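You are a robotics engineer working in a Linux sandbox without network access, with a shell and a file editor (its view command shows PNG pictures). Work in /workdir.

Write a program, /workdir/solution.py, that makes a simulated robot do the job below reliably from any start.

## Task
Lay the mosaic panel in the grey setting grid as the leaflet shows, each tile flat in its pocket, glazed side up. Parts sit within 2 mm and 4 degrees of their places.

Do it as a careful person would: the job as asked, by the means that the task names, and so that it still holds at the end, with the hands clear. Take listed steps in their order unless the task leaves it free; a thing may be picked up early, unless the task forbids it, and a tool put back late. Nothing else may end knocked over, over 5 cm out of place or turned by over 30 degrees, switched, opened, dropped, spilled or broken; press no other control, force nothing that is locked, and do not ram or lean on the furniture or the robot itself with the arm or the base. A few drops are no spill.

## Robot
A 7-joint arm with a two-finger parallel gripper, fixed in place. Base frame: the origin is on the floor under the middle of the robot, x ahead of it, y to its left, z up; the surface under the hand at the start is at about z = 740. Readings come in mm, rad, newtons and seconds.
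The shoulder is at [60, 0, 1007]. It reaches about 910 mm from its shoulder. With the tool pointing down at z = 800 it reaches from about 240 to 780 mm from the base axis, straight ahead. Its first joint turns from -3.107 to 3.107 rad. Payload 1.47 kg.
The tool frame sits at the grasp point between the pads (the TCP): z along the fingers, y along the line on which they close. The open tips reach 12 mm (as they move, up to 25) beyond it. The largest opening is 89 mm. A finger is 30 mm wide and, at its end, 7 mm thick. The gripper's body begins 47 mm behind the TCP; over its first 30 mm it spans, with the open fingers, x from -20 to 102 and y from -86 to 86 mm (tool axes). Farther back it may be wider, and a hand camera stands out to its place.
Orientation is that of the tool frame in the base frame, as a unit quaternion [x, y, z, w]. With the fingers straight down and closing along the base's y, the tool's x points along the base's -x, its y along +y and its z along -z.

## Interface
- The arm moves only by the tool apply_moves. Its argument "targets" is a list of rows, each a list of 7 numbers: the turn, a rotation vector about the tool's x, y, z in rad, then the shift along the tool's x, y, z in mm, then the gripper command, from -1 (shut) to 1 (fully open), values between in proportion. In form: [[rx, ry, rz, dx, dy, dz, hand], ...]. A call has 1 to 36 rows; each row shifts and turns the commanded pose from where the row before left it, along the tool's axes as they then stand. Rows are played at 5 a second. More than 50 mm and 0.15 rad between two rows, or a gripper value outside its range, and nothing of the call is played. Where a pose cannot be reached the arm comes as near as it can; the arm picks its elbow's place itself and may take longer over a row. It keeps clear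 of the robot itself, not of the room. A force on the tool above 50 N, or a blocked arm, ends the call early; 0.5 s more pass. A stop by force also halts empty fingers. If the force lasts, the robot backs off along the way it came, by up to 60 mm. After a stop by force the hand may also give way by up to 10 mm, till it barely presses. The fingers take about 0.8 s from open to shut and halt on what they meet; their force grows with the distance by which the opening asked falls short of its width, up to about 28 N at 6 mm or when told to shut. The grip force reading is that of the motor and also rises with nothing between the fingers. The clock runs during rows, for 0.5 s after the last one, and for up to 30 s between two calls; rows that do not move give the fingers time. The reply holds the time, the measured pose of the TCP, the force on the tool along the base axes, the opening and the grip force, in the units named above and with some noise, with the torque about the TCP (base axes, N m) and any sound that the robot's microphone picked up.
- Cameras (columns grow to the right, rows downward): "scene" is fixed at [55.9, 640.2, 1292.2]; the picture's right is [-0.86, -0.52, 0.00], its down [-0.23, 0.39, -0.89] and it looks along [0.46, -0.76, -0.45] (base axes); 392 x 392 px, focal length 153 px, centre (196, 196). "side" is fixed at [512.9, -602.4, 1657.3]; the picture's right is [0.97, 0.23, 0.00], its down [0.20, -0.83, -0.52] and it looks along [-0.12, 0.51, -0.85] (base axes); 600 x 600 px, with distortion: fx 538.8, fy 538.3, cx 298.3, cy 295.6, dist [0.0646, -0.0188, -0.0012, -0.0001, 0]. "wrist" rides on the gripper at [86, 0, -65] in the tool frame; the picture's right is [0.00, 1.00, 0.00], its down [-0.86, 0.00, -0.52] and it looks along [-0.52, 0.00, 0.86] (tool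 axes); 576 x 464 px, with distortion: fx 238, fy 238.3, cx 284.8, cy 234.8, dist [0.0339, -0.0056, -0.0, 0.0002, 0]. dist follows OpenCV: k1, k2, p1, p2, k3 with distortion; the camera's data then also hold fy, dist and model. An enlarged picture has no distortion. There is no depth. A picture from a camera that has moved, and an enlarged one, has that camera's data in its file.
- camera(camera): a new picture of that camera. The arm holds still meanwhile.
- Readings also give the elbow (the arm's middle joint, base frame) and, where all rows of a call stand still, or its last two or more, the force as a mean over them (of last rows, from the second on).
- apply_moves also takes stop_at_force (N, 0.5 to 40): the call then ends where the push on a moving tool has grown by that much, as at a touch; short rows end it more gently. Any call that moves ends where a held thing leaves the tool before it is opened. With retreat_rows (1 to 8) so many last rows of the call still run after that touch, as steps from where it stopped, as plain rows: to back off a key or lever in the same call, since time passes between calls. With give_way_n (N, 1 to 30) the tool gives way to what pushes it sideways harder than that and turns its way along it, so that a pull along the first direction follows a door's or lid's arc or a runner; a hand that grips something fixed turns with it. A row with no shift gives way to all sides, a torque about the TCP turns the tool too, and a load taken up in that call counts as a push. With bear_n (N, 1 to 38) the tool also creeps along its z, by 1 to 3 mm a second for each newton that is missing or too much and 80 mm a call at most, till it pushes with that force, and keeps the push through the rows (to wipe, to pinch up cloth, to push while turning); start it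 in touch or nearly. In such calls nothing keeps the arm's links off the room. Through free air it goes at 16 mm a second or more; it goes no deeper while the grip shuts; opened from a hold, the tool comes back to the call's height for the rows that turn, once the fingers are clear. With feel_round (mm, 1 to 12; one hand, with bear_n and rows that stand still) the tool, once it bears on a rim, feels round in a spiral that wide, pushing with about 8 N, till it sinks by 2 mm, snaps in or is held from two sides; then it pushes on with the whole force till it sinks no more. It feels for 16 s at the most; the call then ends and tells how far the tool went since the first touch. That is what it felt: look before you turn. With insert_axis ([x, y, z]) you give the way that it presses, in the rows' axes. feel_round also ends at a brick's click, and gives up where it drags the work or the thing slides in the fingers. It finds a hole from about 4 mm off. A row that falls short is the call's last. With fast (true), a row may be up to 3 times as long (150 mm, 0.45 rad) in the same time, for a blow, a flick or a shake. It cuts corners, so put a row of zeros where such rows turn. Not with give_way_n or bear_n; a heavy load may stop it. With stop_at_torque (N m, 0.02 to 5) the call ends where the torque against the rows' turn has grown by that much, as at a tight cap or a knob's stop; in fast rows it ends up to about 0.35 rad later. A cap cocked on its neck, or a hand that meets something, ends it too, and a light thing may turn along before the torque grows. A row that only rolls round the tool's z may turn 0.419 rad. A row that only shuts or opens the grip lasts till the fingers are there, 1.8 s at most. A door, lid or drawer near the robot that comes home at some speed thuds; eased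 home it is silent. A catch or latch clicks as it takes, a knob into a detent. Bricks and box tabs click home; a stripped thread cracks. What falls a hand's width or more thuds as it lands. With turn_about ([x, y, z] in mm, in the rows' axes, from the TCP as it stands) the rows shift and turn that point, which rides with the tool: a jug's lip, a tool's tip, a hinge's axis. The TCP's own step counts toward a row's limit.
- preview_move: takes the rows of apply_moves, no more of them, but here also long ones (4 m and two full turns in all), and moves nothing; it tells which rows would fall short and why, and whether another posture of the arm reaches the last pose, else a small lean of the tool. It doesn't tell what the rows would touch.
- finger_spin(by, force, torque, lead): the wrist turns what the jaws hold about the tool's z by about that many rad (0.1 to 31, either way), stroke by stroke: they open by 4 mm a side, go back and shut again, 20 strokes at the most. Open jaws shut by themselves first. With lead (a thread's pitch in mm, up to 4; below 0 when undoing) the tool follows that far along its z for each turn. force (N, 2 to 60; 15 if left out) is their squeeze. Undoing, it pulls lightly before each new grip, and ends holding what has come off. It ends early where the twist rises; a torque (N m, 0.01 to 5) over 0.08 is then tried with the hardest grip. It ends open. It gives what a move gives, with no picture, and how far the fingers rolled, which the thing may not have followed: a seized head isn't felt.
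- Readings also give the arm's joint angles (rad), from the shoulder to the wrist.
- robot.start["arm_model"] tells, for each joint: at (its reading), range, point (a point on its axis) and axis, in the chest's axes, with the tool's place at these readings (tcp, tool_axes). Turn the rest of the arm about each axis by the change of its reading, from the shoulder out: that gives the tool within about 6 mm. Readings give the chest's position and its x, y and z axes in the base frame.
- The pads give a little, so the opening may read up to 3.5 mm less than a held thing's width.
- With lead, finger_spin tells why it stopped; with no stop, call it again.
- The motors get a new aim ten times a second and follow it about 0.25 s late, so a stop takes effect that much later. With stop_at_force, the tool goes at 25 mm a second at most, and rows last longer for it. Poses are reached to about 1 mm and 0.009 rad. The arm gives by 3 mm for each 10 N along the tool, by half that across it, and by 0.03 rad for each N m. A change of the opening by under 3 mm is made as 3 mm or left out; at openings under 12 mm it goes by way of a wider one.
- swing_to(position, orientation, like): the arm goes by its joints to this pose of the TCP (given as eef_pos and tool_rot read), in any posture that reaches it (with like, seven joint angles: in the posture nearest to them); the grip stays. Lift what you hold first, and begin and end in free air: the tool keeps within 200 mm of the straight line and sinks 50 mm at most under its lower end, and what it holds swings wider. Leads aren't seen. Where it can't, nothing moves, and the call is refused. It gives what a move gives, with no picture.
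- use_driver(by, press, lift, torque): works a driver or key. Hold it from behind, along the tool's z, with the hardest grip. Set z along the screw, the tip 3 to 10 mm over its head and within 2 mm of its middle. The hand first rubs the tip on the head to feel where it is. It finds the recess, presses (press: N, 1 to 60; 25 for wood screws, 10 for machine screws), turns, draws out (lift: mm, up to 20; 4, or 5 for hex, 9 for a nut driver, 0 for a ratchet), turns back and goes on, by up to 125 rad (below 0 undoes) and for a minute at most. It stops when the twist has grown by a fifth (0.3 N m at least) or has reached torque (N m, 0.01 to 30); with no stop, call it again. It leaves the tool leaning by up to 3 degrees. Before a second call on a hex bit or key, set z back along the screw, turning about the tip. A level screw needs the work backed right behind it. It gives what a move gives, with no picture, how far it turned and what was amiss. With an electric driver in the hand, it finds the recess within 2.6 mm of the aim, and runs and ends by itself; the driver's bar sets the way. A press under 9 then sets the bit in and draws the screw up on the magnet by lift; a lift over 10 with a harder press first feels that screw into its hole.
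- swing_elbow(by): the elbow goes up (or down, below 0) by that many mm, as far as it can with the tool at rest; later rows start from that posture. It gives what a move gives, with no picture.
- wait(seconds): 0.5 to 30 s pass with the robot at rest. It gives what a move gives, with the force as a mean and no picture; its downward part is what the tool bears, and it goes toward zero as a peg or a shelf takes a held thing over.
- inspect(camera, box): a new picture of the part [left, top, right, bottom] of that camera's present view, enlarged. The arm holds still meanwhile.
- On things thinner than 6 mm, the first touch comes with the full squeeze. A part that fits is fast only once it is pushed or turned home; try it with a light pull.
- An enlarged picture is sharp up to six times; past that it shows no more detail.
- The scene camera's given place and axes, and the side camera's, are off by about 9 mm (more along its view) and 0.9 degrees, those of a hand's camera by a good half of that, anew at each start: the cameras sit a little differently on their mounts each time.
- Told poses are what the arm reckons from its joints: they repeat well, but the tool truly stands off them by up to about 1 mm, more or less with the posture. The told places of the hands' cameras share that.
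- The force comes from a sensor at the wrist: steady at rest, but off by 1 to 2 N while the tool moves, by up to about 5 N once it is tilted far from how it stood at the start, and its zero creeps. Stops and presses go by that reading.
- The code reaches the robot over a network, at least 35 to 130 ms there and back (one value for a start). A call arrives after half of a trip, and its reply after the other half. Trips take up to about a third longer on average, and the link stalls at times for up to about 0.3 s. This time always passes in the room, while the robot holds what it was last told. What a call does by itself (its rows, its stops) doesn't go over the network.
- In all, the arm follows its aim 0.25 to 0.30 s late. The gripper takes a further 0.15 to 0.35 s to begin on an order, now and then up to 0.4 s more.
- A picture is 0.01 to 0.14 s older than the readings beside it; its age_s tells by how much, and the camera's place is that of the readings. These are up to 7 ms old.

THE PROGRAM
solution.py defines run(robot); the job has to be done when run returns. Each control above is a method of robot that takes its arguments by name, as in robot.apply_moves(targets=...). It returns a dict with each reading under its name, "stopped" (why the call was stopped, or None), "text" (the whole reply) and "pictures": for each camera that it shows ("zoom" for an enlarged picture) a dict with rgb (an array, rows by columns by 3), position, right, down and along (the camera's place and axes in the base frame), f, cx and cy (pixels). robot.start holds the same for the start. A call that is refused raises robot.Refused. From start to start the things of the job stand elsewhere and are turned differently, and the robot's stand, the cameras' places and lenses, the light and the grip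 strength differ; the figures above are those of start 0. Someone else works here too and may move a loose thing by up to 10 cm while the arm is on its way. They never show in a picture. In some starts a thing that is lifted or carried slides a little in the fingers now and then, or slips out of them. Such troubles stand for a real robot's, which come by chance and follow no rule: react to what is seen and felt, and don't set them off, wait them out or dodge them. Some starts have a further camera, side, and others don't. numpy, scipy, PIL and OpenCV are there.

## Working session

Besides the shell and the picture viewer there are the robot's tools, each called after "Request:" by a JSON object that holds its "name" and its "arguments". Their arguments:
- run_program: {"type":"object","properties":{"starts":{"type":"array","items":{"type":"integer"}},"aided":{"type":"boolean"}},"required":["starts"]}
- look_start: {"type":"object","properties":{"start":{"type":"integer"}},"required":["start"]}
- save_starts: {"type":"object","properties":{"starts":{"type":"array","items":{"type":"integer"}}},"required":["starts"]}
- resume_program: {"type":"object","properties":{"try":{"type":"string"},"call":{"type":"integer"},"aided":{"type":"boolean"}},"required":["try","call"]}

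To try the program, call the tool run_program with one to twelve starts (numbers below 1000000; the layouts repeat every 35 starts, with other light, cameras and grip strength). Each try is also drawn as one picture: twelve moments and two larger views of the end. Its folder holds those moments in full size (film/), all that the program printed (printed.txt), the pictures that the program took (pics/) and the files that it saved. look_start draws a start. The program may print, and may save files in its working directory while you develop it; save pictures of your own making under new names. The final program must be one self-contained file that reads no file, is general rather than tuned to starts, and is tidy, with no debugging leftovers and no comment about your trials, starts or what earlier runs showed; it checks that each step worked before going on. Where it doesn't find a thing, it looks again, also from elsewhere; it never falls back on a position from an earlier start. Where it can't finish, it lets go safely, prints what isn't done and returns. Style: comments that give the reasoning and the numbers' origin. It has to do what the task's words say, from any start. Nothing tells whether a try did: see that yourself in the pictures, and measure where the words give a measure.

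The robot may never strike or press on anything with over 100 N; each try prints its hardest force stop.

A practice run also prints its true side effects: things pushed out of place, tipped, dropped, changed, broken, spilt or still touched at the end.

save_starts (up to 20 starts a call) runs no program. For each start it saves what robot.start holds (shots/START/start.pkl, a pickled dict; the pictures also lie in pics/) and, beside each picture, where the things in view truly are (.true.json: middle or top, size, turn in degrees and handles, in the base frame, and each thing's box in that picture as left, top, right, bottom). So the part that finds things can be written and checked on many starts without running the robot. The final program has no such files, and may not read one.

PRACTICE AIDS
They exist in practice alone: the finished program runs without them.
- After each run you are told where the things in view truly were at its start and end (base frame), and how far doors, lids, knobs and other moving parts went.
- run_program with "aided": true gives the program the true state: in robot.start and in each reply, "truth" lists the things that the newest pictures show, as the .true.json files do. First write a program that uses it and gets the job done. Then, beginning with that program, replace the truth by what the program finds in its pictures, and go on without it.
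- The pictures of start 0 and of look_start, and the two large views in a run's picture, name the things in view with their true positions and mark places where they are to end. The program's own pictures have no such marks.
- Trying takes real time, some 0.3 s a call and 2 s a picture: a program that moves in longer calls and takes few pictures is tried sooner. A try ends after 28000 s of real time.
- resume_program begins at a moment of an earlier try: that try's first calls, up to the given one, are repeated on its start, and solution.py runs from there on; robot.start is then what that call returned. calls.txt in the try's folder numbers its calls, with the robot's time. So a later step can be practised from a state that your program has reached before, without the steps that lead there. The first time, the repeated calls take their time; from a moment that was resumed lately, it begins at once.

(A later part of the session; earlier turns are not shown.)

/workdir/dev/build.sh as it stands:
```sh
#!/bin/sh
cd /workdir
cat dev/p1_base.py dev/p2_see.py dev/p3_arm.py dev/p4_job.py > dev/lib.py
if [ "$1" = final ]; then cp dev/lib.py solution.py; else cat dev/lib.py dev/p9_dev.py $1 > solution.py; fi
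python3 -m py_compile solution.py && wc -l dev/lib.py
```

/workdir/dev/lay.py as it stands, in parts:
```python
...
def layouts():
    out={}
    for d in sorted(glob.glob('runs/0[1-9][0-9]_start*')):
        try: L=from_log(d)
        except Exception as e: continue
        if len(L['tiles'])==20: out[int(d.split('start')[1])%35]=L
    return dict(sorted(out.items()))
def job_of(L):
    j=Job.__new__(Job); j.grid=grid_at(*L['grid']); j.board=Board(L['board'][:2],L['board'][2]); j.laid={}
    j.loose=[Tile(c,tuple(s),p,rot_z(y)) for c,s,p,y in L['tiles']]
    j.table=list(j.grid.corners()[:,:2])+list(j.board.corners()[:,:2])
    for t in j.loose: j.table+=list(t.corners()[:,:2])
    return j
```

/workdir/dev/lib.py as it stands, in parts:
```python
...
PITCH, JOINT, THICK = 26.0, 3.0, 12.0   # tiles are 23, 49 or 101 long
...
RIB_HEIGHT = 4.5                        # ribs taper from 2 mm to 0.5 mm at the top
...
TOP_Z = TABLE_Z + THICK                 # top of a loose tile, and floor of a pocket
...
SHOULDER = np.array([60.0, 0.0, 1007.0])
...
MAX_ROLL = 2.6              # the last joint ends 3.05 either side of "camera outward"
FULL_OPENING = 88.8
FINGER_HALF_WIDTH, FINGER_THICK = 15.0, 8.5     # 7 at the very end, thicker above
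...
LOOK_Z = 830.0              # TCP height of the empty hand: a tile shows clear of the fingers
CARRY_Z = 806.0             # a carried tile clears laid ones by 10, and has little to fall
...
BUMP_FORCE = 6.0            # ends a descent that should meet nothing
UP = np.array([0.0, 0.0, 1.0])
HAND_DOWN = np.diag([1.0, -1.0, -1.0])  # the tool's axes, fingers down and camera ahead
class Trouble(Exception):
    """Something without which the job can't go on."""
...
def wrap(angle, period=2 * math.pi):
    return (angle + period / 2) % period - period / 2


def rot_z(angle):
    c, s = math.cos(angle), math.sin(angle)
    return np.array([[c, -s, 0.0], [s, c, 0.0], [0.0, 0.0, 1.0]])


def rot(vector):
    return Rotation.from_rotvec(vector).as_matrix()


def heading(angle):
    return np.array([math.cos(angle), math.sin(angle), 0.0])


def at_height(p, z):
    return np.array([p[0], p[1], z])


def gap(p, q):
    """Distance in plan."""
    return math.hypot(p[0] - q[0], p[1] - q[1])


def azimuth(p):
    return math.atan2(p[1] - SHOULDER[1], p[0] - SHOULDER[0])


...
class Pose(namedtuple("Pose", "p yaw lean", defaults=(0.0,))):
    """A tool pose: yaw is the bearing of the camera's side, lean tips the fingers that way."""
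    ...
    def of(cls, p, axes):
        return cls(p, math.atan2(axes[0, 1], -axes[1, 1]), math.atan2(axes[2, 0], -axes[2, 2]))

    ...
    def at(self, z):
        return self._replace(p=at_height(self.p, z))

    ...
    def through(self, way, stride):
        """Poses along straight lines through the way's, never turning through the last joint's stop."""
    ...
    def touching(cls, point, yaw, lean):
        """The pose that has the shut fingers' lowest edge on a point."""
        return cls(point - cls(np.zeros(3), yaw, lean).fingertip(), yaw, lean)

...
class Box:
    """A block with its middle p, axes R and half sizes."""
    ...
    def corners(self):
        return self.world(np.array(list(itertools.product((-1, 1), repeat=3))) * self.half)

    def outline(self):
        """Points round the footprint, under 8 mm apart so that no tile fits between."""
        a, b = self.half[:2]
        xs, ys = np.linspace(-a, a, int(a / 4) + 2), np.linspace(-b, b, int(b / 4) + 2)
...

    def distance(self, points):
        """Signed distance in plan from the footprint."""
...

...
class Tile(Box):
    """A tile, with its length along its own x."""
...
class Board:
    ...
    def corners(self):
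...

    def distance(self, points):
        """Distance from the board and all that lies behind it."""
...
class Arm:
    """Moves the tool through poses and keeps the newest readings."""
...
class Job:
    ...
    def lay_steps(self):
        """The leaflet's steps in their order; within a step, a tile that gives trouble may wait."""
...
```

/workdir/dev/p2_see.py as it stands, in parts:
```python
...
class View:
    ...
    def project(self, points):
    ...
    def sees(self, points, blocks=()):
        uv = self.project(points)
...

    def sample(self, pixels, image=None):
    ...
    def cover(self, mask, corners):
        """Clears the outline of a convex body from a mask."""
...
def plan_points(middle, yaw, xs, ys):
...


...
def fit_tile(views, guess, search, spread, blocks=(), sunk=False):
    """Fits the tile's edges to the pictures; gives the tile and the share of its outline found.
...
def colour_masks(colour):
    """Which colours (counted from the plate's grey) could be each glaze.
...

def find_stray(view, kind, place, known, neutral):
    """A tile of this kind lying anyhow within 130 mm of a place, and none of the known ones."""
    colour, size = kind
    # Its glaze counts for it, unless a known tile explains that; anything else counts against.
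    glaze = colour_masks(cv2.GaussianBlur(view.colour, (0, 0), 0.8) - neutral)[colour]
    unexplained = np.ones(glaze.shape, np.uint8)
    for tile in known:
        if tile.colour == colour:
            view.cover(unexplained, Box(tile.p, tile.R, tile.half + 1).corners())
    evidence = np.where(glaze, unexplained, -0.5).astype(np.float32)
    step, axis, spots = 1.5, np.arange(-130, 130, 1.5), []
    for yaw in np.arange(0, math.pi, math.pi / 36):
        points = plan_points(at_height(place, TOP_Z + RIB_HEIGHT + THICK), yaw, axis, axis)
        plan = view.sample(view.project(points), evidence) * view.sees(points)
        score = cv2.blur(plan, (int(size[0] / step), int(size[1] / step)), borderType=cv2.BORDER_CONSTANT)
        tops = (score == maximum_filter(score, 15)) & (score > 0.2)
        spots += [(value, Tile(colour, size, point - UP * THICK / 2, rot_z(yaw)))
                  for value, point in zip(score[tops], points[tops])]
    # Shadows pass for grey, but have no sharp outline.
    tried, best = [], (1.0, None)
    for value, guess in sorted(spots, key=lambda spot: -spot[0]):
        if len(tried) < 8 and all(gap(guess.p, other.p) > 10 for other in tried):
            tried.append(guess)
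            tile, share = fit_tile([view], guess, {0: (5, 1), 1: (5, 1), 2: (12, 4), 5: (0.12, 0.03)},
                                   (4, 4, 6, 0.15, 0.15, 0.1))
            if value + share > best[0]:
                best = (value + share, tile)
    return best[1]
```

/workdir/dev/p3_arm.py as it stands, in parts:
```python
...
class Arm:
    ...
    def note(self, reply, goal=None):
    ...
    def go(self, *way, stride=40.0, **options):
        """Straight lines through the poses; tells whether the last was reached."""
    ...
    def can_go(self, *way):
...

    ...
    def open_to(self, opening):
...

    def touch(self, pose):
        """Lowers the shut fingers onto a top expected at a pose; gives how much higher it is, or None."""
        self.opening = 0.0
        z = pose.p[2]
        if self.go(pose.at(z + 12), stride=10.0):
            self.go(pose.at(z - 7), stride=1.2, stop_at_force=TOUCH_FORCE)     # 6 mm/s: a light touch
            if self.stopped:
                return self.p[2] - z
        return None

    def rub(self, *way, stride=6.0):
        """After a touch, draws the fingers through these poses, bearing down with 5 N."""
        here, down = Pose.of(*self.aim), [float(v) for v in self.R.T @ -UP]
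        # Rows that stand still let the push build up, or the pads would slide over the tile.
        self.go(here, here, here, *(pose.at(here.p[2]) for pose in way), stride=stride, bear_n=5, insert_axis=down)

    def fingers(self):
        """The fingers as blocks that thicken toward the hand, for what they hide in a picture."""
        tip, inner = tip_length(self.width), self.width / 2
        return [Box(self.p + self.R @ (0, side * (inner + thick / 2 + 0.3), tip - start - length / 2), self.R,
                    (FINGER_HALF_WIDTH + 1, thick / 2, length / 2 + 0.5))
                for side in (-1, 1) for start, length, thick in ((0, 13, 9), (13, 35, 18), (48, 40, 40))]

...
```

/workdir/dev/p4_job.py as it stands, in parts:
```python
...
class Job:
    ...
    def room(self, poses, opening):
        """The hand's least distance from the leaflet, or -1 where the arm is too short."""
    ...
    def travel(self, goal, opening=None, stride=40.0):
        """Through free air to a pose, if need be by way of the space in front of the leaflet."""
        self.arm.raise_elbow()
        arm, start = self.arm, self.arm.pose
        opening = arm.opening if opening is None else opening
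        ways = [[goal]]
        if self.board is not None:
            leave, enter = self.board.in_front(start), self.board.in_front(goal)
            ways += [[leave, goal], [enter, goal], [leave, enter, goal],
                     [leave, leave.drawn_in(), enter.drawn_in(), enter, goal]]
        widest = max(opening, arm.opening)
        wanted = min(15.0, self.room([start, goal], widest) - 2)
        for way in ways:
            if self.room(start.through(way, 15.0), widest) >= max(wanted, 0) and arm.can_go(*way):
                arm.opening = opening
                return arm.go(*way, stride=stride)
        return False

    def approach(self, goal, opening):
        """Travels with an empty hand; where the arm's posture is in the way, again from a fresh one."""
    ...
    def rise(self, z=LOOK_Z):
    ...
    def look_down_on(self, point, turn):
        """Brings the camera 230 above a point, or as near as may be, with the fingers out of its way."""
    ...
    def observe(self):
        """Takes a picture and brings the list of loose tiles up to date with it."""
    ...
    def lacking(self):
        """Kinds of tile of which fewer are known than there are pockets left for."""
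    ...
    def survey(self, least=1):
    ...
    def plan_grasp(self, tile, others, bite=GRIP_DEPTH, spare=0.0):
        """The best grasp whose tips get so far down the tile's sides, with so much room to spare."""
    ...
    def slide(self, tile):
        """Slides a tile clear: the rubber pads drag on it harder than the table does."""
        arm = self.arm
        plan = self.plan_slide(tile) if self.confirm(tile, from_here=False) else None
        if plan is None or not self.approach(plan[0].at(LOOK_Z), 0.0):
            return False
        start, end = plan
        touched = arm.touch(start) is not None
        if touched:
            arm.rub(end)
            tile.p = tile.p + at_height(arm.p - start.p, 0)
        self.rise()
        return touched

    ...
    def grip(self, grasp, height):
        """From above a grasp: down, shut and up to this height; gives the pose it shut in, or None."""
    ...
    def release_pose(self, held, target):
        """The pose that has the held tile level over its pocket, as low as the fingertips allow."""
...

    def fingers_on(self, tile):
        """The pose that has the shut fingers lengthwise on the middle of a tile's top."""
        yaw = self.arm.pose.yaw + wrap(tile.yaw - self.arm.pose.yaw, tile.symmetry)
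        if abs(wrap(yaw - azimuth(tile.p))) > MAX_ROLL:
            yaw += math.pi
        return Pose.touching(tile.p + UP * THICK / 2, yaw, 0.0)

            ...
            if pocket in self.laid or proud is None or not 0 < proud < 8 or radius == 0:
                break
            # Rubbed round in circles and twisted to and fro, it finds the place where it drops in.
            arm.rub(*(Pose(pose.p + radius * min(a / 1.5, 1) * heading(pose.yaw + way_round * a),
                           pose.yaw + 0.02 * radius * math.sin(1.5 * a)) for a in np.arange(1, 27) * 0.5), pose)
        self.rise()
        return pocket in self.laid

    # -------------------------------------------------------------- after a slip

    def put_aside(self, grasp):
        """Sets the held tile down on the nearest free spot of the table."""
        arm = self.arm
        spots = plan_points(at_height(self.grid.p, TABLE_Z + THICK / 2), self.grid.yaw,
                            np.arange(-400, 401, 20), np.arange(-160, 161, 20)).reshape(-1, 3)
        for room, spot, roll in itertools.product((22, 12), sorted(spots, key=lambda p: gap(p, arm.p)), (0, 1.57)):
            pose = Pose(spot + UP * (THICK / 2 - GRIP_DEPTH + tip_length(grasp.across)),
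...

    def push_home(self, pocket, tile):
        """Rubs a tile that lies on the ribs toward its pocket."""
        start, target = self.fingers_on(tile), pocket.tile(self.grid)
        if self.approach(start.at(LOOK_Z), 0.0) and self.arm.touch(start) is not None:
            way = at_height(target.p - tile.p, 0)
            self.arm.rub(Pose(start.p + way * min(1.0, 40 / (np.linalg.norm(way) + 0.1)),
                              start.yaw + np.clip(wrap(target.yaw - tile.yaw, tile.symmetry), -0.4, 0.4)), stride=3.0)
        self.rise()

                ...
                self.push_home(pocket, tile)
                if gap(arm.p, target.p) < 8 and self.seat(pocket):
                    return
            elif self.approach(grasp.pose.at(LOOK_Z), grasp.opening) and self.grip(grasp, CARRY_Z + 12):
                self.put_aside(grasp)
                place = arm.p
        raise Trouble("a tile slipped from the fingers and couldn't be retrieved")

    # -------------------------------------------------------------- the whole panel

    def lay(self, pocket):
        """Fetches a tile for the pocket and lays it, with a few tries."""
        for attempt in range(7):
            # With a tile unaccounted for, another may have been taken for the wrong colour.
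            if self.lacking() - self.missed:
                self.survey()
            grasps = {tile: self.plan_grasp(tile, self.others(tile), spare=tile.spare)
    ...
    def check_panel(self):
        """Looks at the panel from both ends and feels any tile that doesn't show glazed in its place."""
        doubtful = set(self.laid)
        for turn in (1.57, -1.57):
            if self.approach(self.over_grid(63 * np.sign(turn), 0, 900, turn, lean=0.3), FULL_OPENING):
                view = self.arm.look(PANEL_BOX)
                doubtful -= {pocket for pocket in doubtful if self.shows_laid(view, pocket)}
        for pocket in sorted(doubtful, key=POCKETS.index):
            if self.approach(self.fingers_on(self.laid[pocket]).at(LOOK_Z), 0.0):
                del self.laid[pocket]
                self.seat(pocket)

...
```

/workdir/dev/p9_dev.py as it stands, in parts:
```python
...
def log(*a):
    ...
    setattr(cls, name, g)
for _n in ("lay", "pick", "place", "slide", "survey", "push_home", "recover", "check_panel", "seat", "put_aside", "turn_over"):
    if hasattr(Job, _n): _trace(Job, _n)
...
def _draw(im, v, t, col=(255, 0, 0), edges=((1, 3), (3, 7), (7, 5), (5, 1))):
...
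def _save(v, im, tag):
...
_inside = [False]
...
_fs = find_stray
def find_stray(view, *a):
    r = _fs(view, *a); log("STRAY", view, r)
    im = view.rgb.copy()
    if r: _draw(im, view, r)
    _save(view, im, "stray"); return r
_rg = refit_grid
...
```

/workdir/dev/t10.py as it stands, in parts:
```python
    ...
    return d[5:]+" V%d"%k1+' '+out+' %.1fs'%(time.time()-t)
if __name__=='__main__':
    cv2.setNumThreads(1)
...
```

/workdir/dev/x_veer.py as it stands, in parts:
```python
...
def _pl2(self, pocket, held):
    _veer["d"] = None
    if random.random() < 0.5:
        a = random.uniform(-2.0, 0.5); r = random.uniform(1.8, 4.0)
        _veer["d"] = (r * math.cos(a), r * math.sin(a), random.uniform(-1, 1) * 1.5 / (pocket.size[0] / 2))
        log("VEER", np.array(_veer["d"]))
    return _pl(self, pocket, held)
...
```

```bash
cd /workdir; python3 - <<'E'
p='dev/p4_job.py'; s=open(p).read()
a=s.index('    def fingers_on(self, tile):'); b=s.index('    # -------------------------------------------------------------- after a slip')
s=s[:a]+'''    def fingers_on(self, point, yaw, symmetry=math.pi):
        """The pose that has the shut fingers on a point, lengthwise to a bearing, with the least turn."""
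        yaw = self.arm.pose.yaw + wrap(yaw - self.arm.pose.yaw, symmetry)
        if abs(wrap(yaw - azimuth(point))) > MAX_ROLL:
            yaw += math.pi
        return Pose.touching(point, yaw, 0.0)

    def fingers_on_top(self, tile):
        return self.fingers_on(tile.p + UP * THICK / 2, tile.yaw, tile.symmetry)

    def nudge(self, target, axis, reach):
        """Sweeps the fingertips in from two opposite sides, up to where the tile's edges belong.

        They pass 1.2 over the laid tiles, so they meet only an edge that stands 4.5 proud on
        a rib, and lose it as it drops in.  Long sides are swept at both ends to take out a turn.
        """
        arm, outward, sideways = self.arm, target.R[:, axis], target.R[:, 1 - axis]
        station = target.half[1 - axis] - 8
        for side, offset in itertools.product((-1, 1), (-station, station) if station > 10 else (0,)):
            point = target.p + side * (target.half[axis] + FINGER_HALF_WIDTH) * outward + offset * sideways
            end = self.fingers_on(at_height(point, target.top + 1.2), target.yaw + axis * math.pi / 2)
            start = end._replace(p=end.p + side * reach * outward)
            above = start.at(start.p[2] + THICK + 3)
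            if arm.go(above):
                arm.go(start, start, end, stride=3.0, stop_at_force=BUMP_FORCE)
            arm.go(above)

    def seat(self, pocket, reach=8.0):
        """Feels whether the tile lies flat in its pocket, and nudges it in from within reach if not."""
        target = pocket.tile(self.grid)
        for axis in (1, 0, 1, 0, None):
            # A touch repeats to 0.3, and with one edge on a rib a tile is 2.5 proud under the fingers.
            proud = self.arm.touch(self.fingers_on_top(target))
            self.rise(CARRY_Z)
            if proud is not None and abs(proud) < 1.0:
                self.laid[pocket] = target
            if pocket in self.laid or proud is None or proud < 0 or axis is None:
                break
            self.nudge(target, axis, reach)
        self.rise()
        return pocket in self.laid

'''+s[b:]
a=s.index('    def push_home(self'); b=s.index('    # -------------------------------------------------------------- the whole panel')
s=s[:a]+'''    def drag_toward(self, tile, point):
        """Draws a tile that lies on the ribs some way toward a point."""
        start, way = self.fingers_on_top(tile), at_height(point - tile.p, 0)
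        if self.approach(start.at(LOOK_Z), 0.0) and self.arm.touch(start) is not None:
            self.arm.drag(start._replace(p=start.p + way * min(1.0, 40 / (np.linalg.norm(way) + 0.1))))
        self.rise()

    def recover(self, pocket):
        """Sees to the pocket's tile, last known below the hand, till it is seated or flat on the table."""
        arm, target, place = self.arm, pocket.tile(self.grid), self.arm.p
        for attempt in range(9):
            self.rise()
            # A second picture from 90 to the side gives the height at which the tile lies.
            turn = (1.5, -1.5, 0.0)[attempt % 3]
            views = [self.observe() for aside in (0, -90)
                     if self.look_down_on(place + aside * heading(azimuth(place)), turn)]
            if pocket.kind not in self.lacking():
                return
            tile = find_stray(views, pocket.kind, place, [*self.loose, *self.laid.values()], self.board, self.neutral)
            if tile is None:
                if attempt == 2:
                    self.survey()
                continue
            place, overhang = tile.p, target.distance(tile.corners()).max()
            grasp = next(filter(None, (self.plan_grasp(tile, self.loose, bite) for bite in (8, 5, 2))), None)
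            if overhang < 12 and (grasp is None or attempt < 2):
                if self.approach(self.fingers_on_top(target).at(LOOK_Z), 0.0) and self.seat(pocket, overhang + 7):
                    return
            elif grasp is None:
                self.drag_toward(tile, target.p)
            elif self.approach(grasp.pose.at(LOOK_Z), grasp.opening) and self.grip(grasp, CARRY_Z + 12):
                self.put_aside(grasp)
                place = arm.p
        raise Trouble("a tile slipped from the fingers and couldn't be retrieved")

'''+s[b:]
s=s.replace("arm.rub(end)","arm.drag(end)")
s=s.replace("self.fingers_on(self.laid[pocket])","self.fingers_on_top(self.laid[pocket])")
s=s.replace('''        opening = arm.opening if opening is None else opening
        ways''','''        opening = arm.opening if opening is None else opening
        if opening < arm.opening and self.room([goal], arm.opening) < 20:
            arm.open_to(opening)
        ways''')
open(p,'w').write(s)

p='dev/p3_arm.py'; s=open(p).read()
a=s.index('    def rub(self'); b=s.index('    def fingers(self):')
s=s[:a]+'''    def drag(self, pose):
        """After a touch, draws the fingers to a pose, bearing down with 5 N."""
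        here, down = Pose.of(*self.aim), [float(v) for v in self.R.T @ -UP]
        # Rows that stand still let the push build up, or the pads would slide over the tile.
        self.go(here, here, here, pose.at(here.p[2]), stride=6.0, bear_n=5, insert_axis=down)

'''+s[b:]
s=s.replace("if self.go(pose.at(z + 12), stride=10.0):","if self.go(pose.at(z + THICK + 3), stride=10.0):")
open(p,'w').write(s)

p='dev/p2_see.py'; s=open(p).read()
a=s.index('def find_stray(')
s=s[:a]+'''def find_stray(views, kind, place, known, board, neutral):
    """A tile of this kind lying anyhow within 130 mm of a place, and none of the known ones."""
    colour, size = kind
    step, axis, spots = 1.5, np.arange(-130, 130, 1.5), []
    for view in views[:1]:
        # Its glaze counts for it, unless a known thing explains that; anything else counts against.
        glaze = colour_masks(cv2.GaussianBlur(view.colour, (0, 0), 0.8) - neutral)[colour]
        unexplained = np.ones(glaze.shape, np.uint8)
        view.cover(unexplained, board.corners())
        for tile in known:
            if tile.colour == colour:
                view.cover(unexplained, Box(tile.p, tile.R, tile.half + 1).corners())
        evidence = np.where(glaze, unexplained, -0.5).astype(np.float32)
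        for yaw in np.arange(0, math.pi, math.pi / 36):
            points = plan_points(at_height(place, TOP_Z + RIB_HEIGHT + THICK), yaw, axis, axis)
            plan = view.sample(view.project(points), evidence) * view.sees(points)
            score = cv2.blur(plan, (int(size[0] / step), int(size[1] / step)), borderType=cv2.BORDER_CONSTANT)
            tops = (score == maximum_filter(score, 15)) & (score > 0.2)
            spots += [(value, Tile(colour, size, point - UP * THICK / 2, rot_z(yaw)))
                      for value, point in zip(score[tops], points[tops])]
    # Shadows pass for grey, but have no sharp outline.
    tried, best = [], (0.0, None)
    for value, guess in sorted(spots, key=lambda spot: -spot[0]):
        if len(tried) < 8 and all(gap(guess.p, other.p) > 10 for other in tried):
            tried.append(guess)
            tile, share = fit_tile(views, guess, {0: (6, 1), 1: (6, 1), 2: (12, 2), 5: (0.12, 0.03)},
                                   (4, 4, 6, 0.15, 0.15, 0.1))
            if share > 0.55 and value + share > best[0]:
                best = (value + share, tile)
    return best[1]
'''
open(p,'w').write(s)

p='dev/p9_dev.py'; s=open(p).read()
s=s.replace('"push_home"','"drag_toward", "nudge"')
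s=s.replace('''def find_stray(view, *a):
    r = _fs(view, *a); log("STRAY", view, r)
    im = view.rgb.copy()
    if r: _draw(im, view, r)
    _save(view, im, "stray"); return r''','''def find_stray(views, *a):
    _inside[0] = True; r = _fs(views, *a); _inside[0] = False; log("STRAY", views, r)
    for view in views:
        im = view.rgb.copy()
        if r: _draw(im, view, r)
        _save(view, im, "stray")
    return r''')
open(p,'w').write(s)
E
cat > dev/x_drop.py <<'E'

_pl3 = Job.place
def _pl4(self, pocket, held):
    if random.random() < DROP:
        arm = self.arm
        pose = self.release_pose(held, pocket.tile(self.grid)).at(CARRY_Z)
        poses = Pose.of(*arm.aim).through([pose], 30.0)
        if len(poses) < 36 and self.room(poses, 60) > 10 and arm.can_go(pose):
            k = max(0, len(poses) - 1 - int(abs(random.gauss(0, 5))))
            rows = arm.rows(poses[:k + 3])
            for r in rows[k:]: r[6] = 2 * (held.size[1] + 6) / FULL_OPENING - 1
            log("DROP", k, len(poses))
            arm.note(arm.robot.apply_moves(targets=rows))
            arm.go(arm.pose.at(CARRY_Z + 15)); arm.open_to(0.0)
            return False
    return _pl3(self, pocket, held)
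Job.place = _pl4
DROP = 0.3
E
cat dev/lay.py; cat dev/t8.py
```

```text
from lib import *
import json,glob,re,os
def from_log(d):
    s=open(d+'/log.txt').read()
    m=re.search(r'calibrate \(\[(.*)\], B\((\S+) (\S+) (\S+) y([-.\d]+)\)',s); g=list(map(float,m.groups()[1:]))
    b=list(map(float,re.findall(r'Board\((\S+) (\S+) y([-.\d]+)\)',s)[-1]))
    sv=re.search(r'SURVEYED.*',s).group(0)
    tiles=[[c,(float(a),float(w)),[float(x),float(y),746.],float(yaw)] for c,a,w,x,y,yaw in re.findall(r'T\((\w+) (\d+)x(\d+) (\S+) (\S+) \S+ y(\S+) ',sv) if c!='None']
    return dict(grid=g,board=b,tiles=tiles)
def layouts():
    out={}
    for d in sorted(glob.glob('runs/0[1-9][0-9]_start*')):
        try: L=from_log(d)
        except Exception as e: continue
        if len(L['tiles'])==20: out[int(d.split('start')[1])%35]=L
    return dict(sorted(out.items()))
def job_of(L):
    j=Job.__new__(Job); j.grid=grid_at(*L['grid']); j.board=Board(L['board'][:2],L['board'][2]); j.laid={}
    j.loose=[Tile(c,tuple(s),p,rot_z(y)) for c,s,p,y in L['tiles']]
    j.table=list(j.grid.corners()[:,:2])+list(j.board.corners()[:,:2])
    for t in j.loose: j.table+=list(t.corners()[:,:2])
    return j
from lay import *
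import time
for n,L in layouts().items():
    j=job_of(L); out=[]
    for t in j.loose:
        if j.plan_grasp(t,j.others(t)): continue
        t0=time.time(); p=j.plan_slide(t); q=(t.p-j.board.foot)@j.board.R
        out.append('%s%.0fx%.0f r%.0f b(%.0f %.0f) g%.0f %s %.1fs'%(t.colour[:2],*t.size,gap(t.p,SHOULDER),q[0],q[1],j.grid.clearance(t),'FAIL' if p is None else 'l%.2f d%.0f'%(p[0].lean,gap(p[0].p,p[-1].p)),time.time()-t0))
    print(n,'; '.join(out))
```

```bash
cd /workdir; dev/build.sh >/dev/null; cat > dev/mock.py <<'E'
from lay import *
import lib, sys, time
class Fake:
    class Refused(Exception): pass
    def __init__(s): s.p=np.array([450,0,1060.]); s.R=HAND_DOWN.copy(); s.w=88.8; s.start=s.reply()
    def reply(s): return dict(eef_pos=s.p.copy(),tool_rot=Rotation.from_matrix(s.R).as_quat(),elbow=SHOULDER+[0,0,300],ft_force=[0,0,0],width=s.w,stopped=None)
    def apply_moves(s,targets,**k):
        assert 1<=len(targets)<=36
        for r in targets:
            assert np.linalg.norm(r[3:6])<=50 and np.linalg.norm(r[:3])<=0.15,r
            s.p=s.p+s.R@r[3:6]; s.R=s.R@rot(r[:3]); s.w=(r[6]+1)/2*88.8
        return s.reply()
    def preview_move(s,targets): return {}
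    def swing_to(s,position,orientation,like): s.p=np.array(position); s.R=Rotation.from_quat(orientation).as_matrix(); return s.reply()
def observe(j):
    v=object()
    for t in j.loose: t.seen_in=v
    return v
Job.observe=observe
def touch(a,pose): a.opening=0; a.go(pose); return 0.
Arm.touch=touch; Job.holds=lambda j,w:True; Arm.look=lambda a,b=None:None; Job.check_hold=lambda j,v,h:h; lib.refit_grid=lambda v,g,b:g
fails=[]
_t=Job.travel
def tr(j,goal,*a,**k):
    r=_t(j,goal,*a,**k)
    if not r: fails.append('%s(%.0f %.0f %.0f y%.2f l%.2f)'%(sys._getframe(1).f_code.co_name,*goal.p,goal.yaw,goal.lean))
    return r
Job.travel=tr
def run1(L,shake=None):
    j=job_of(L); j.arm=Arm(Fake()); j.missed=Counter(); fails.clear()
    if shake: shake(j)
    try: j.lay_steps(); r='ok'
    except Trouble as e: r='FAIL %s'%[(t.kind,t.p.round(),((t.p-j.board.foot)@j.board.R).round()) for t in j.loose if t.setbacks>1]
    return r,list(fails)
if __name__=='__main__':
    for n,L in layouts().items():
        t=time.time(); r,f=run1(L); print(n,r,len(f),f[:3],'%.0fs'%(time.time()-t))
E
python3 dev/mock.py
```

```text
0 ok 0 [] 0s
1 ok 0 [] 1s
2 ok 0 [] 1s
3 ok 0 [] 0s
4 ok 0 [] 1s
5 ok 0 [] 1s
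6 ok 0 [] 1s
7 ok 0 [] 0s
8 ok 0 [] 1s
9 ok 0 [] 1s
10 ok 0 [] 1s
11 ok 0 [] 1s
12 ok 0 [] 1s
13 ok 0 [] 1s
15 ok 0 [] 0s
16 ok 0 [] 1s
17 ok 0 [] 0s
18 ok 0 [] 0s
19 ok 0 [] 1s
23 ok 0 [] 1s
27 ok 0 [] 1s
31 ok 0 [] 0s
```

```bash
cd /workdir; sed -i 's/> 1500/> 2500/' dev/p9_dev.py; sed -i 's/random.random() < 0.5/random.random() < 0.4/' dev/x_veer.py; sed -i 's/DROP = 0.3/DROP = 0.15/' dev/x_drop.py; cat dev/x_veer.py dev/x_drop.py > dev/x_both.py; dev/build.sh dev/x_both.py
```

```text
1499 dev/lib.py
```

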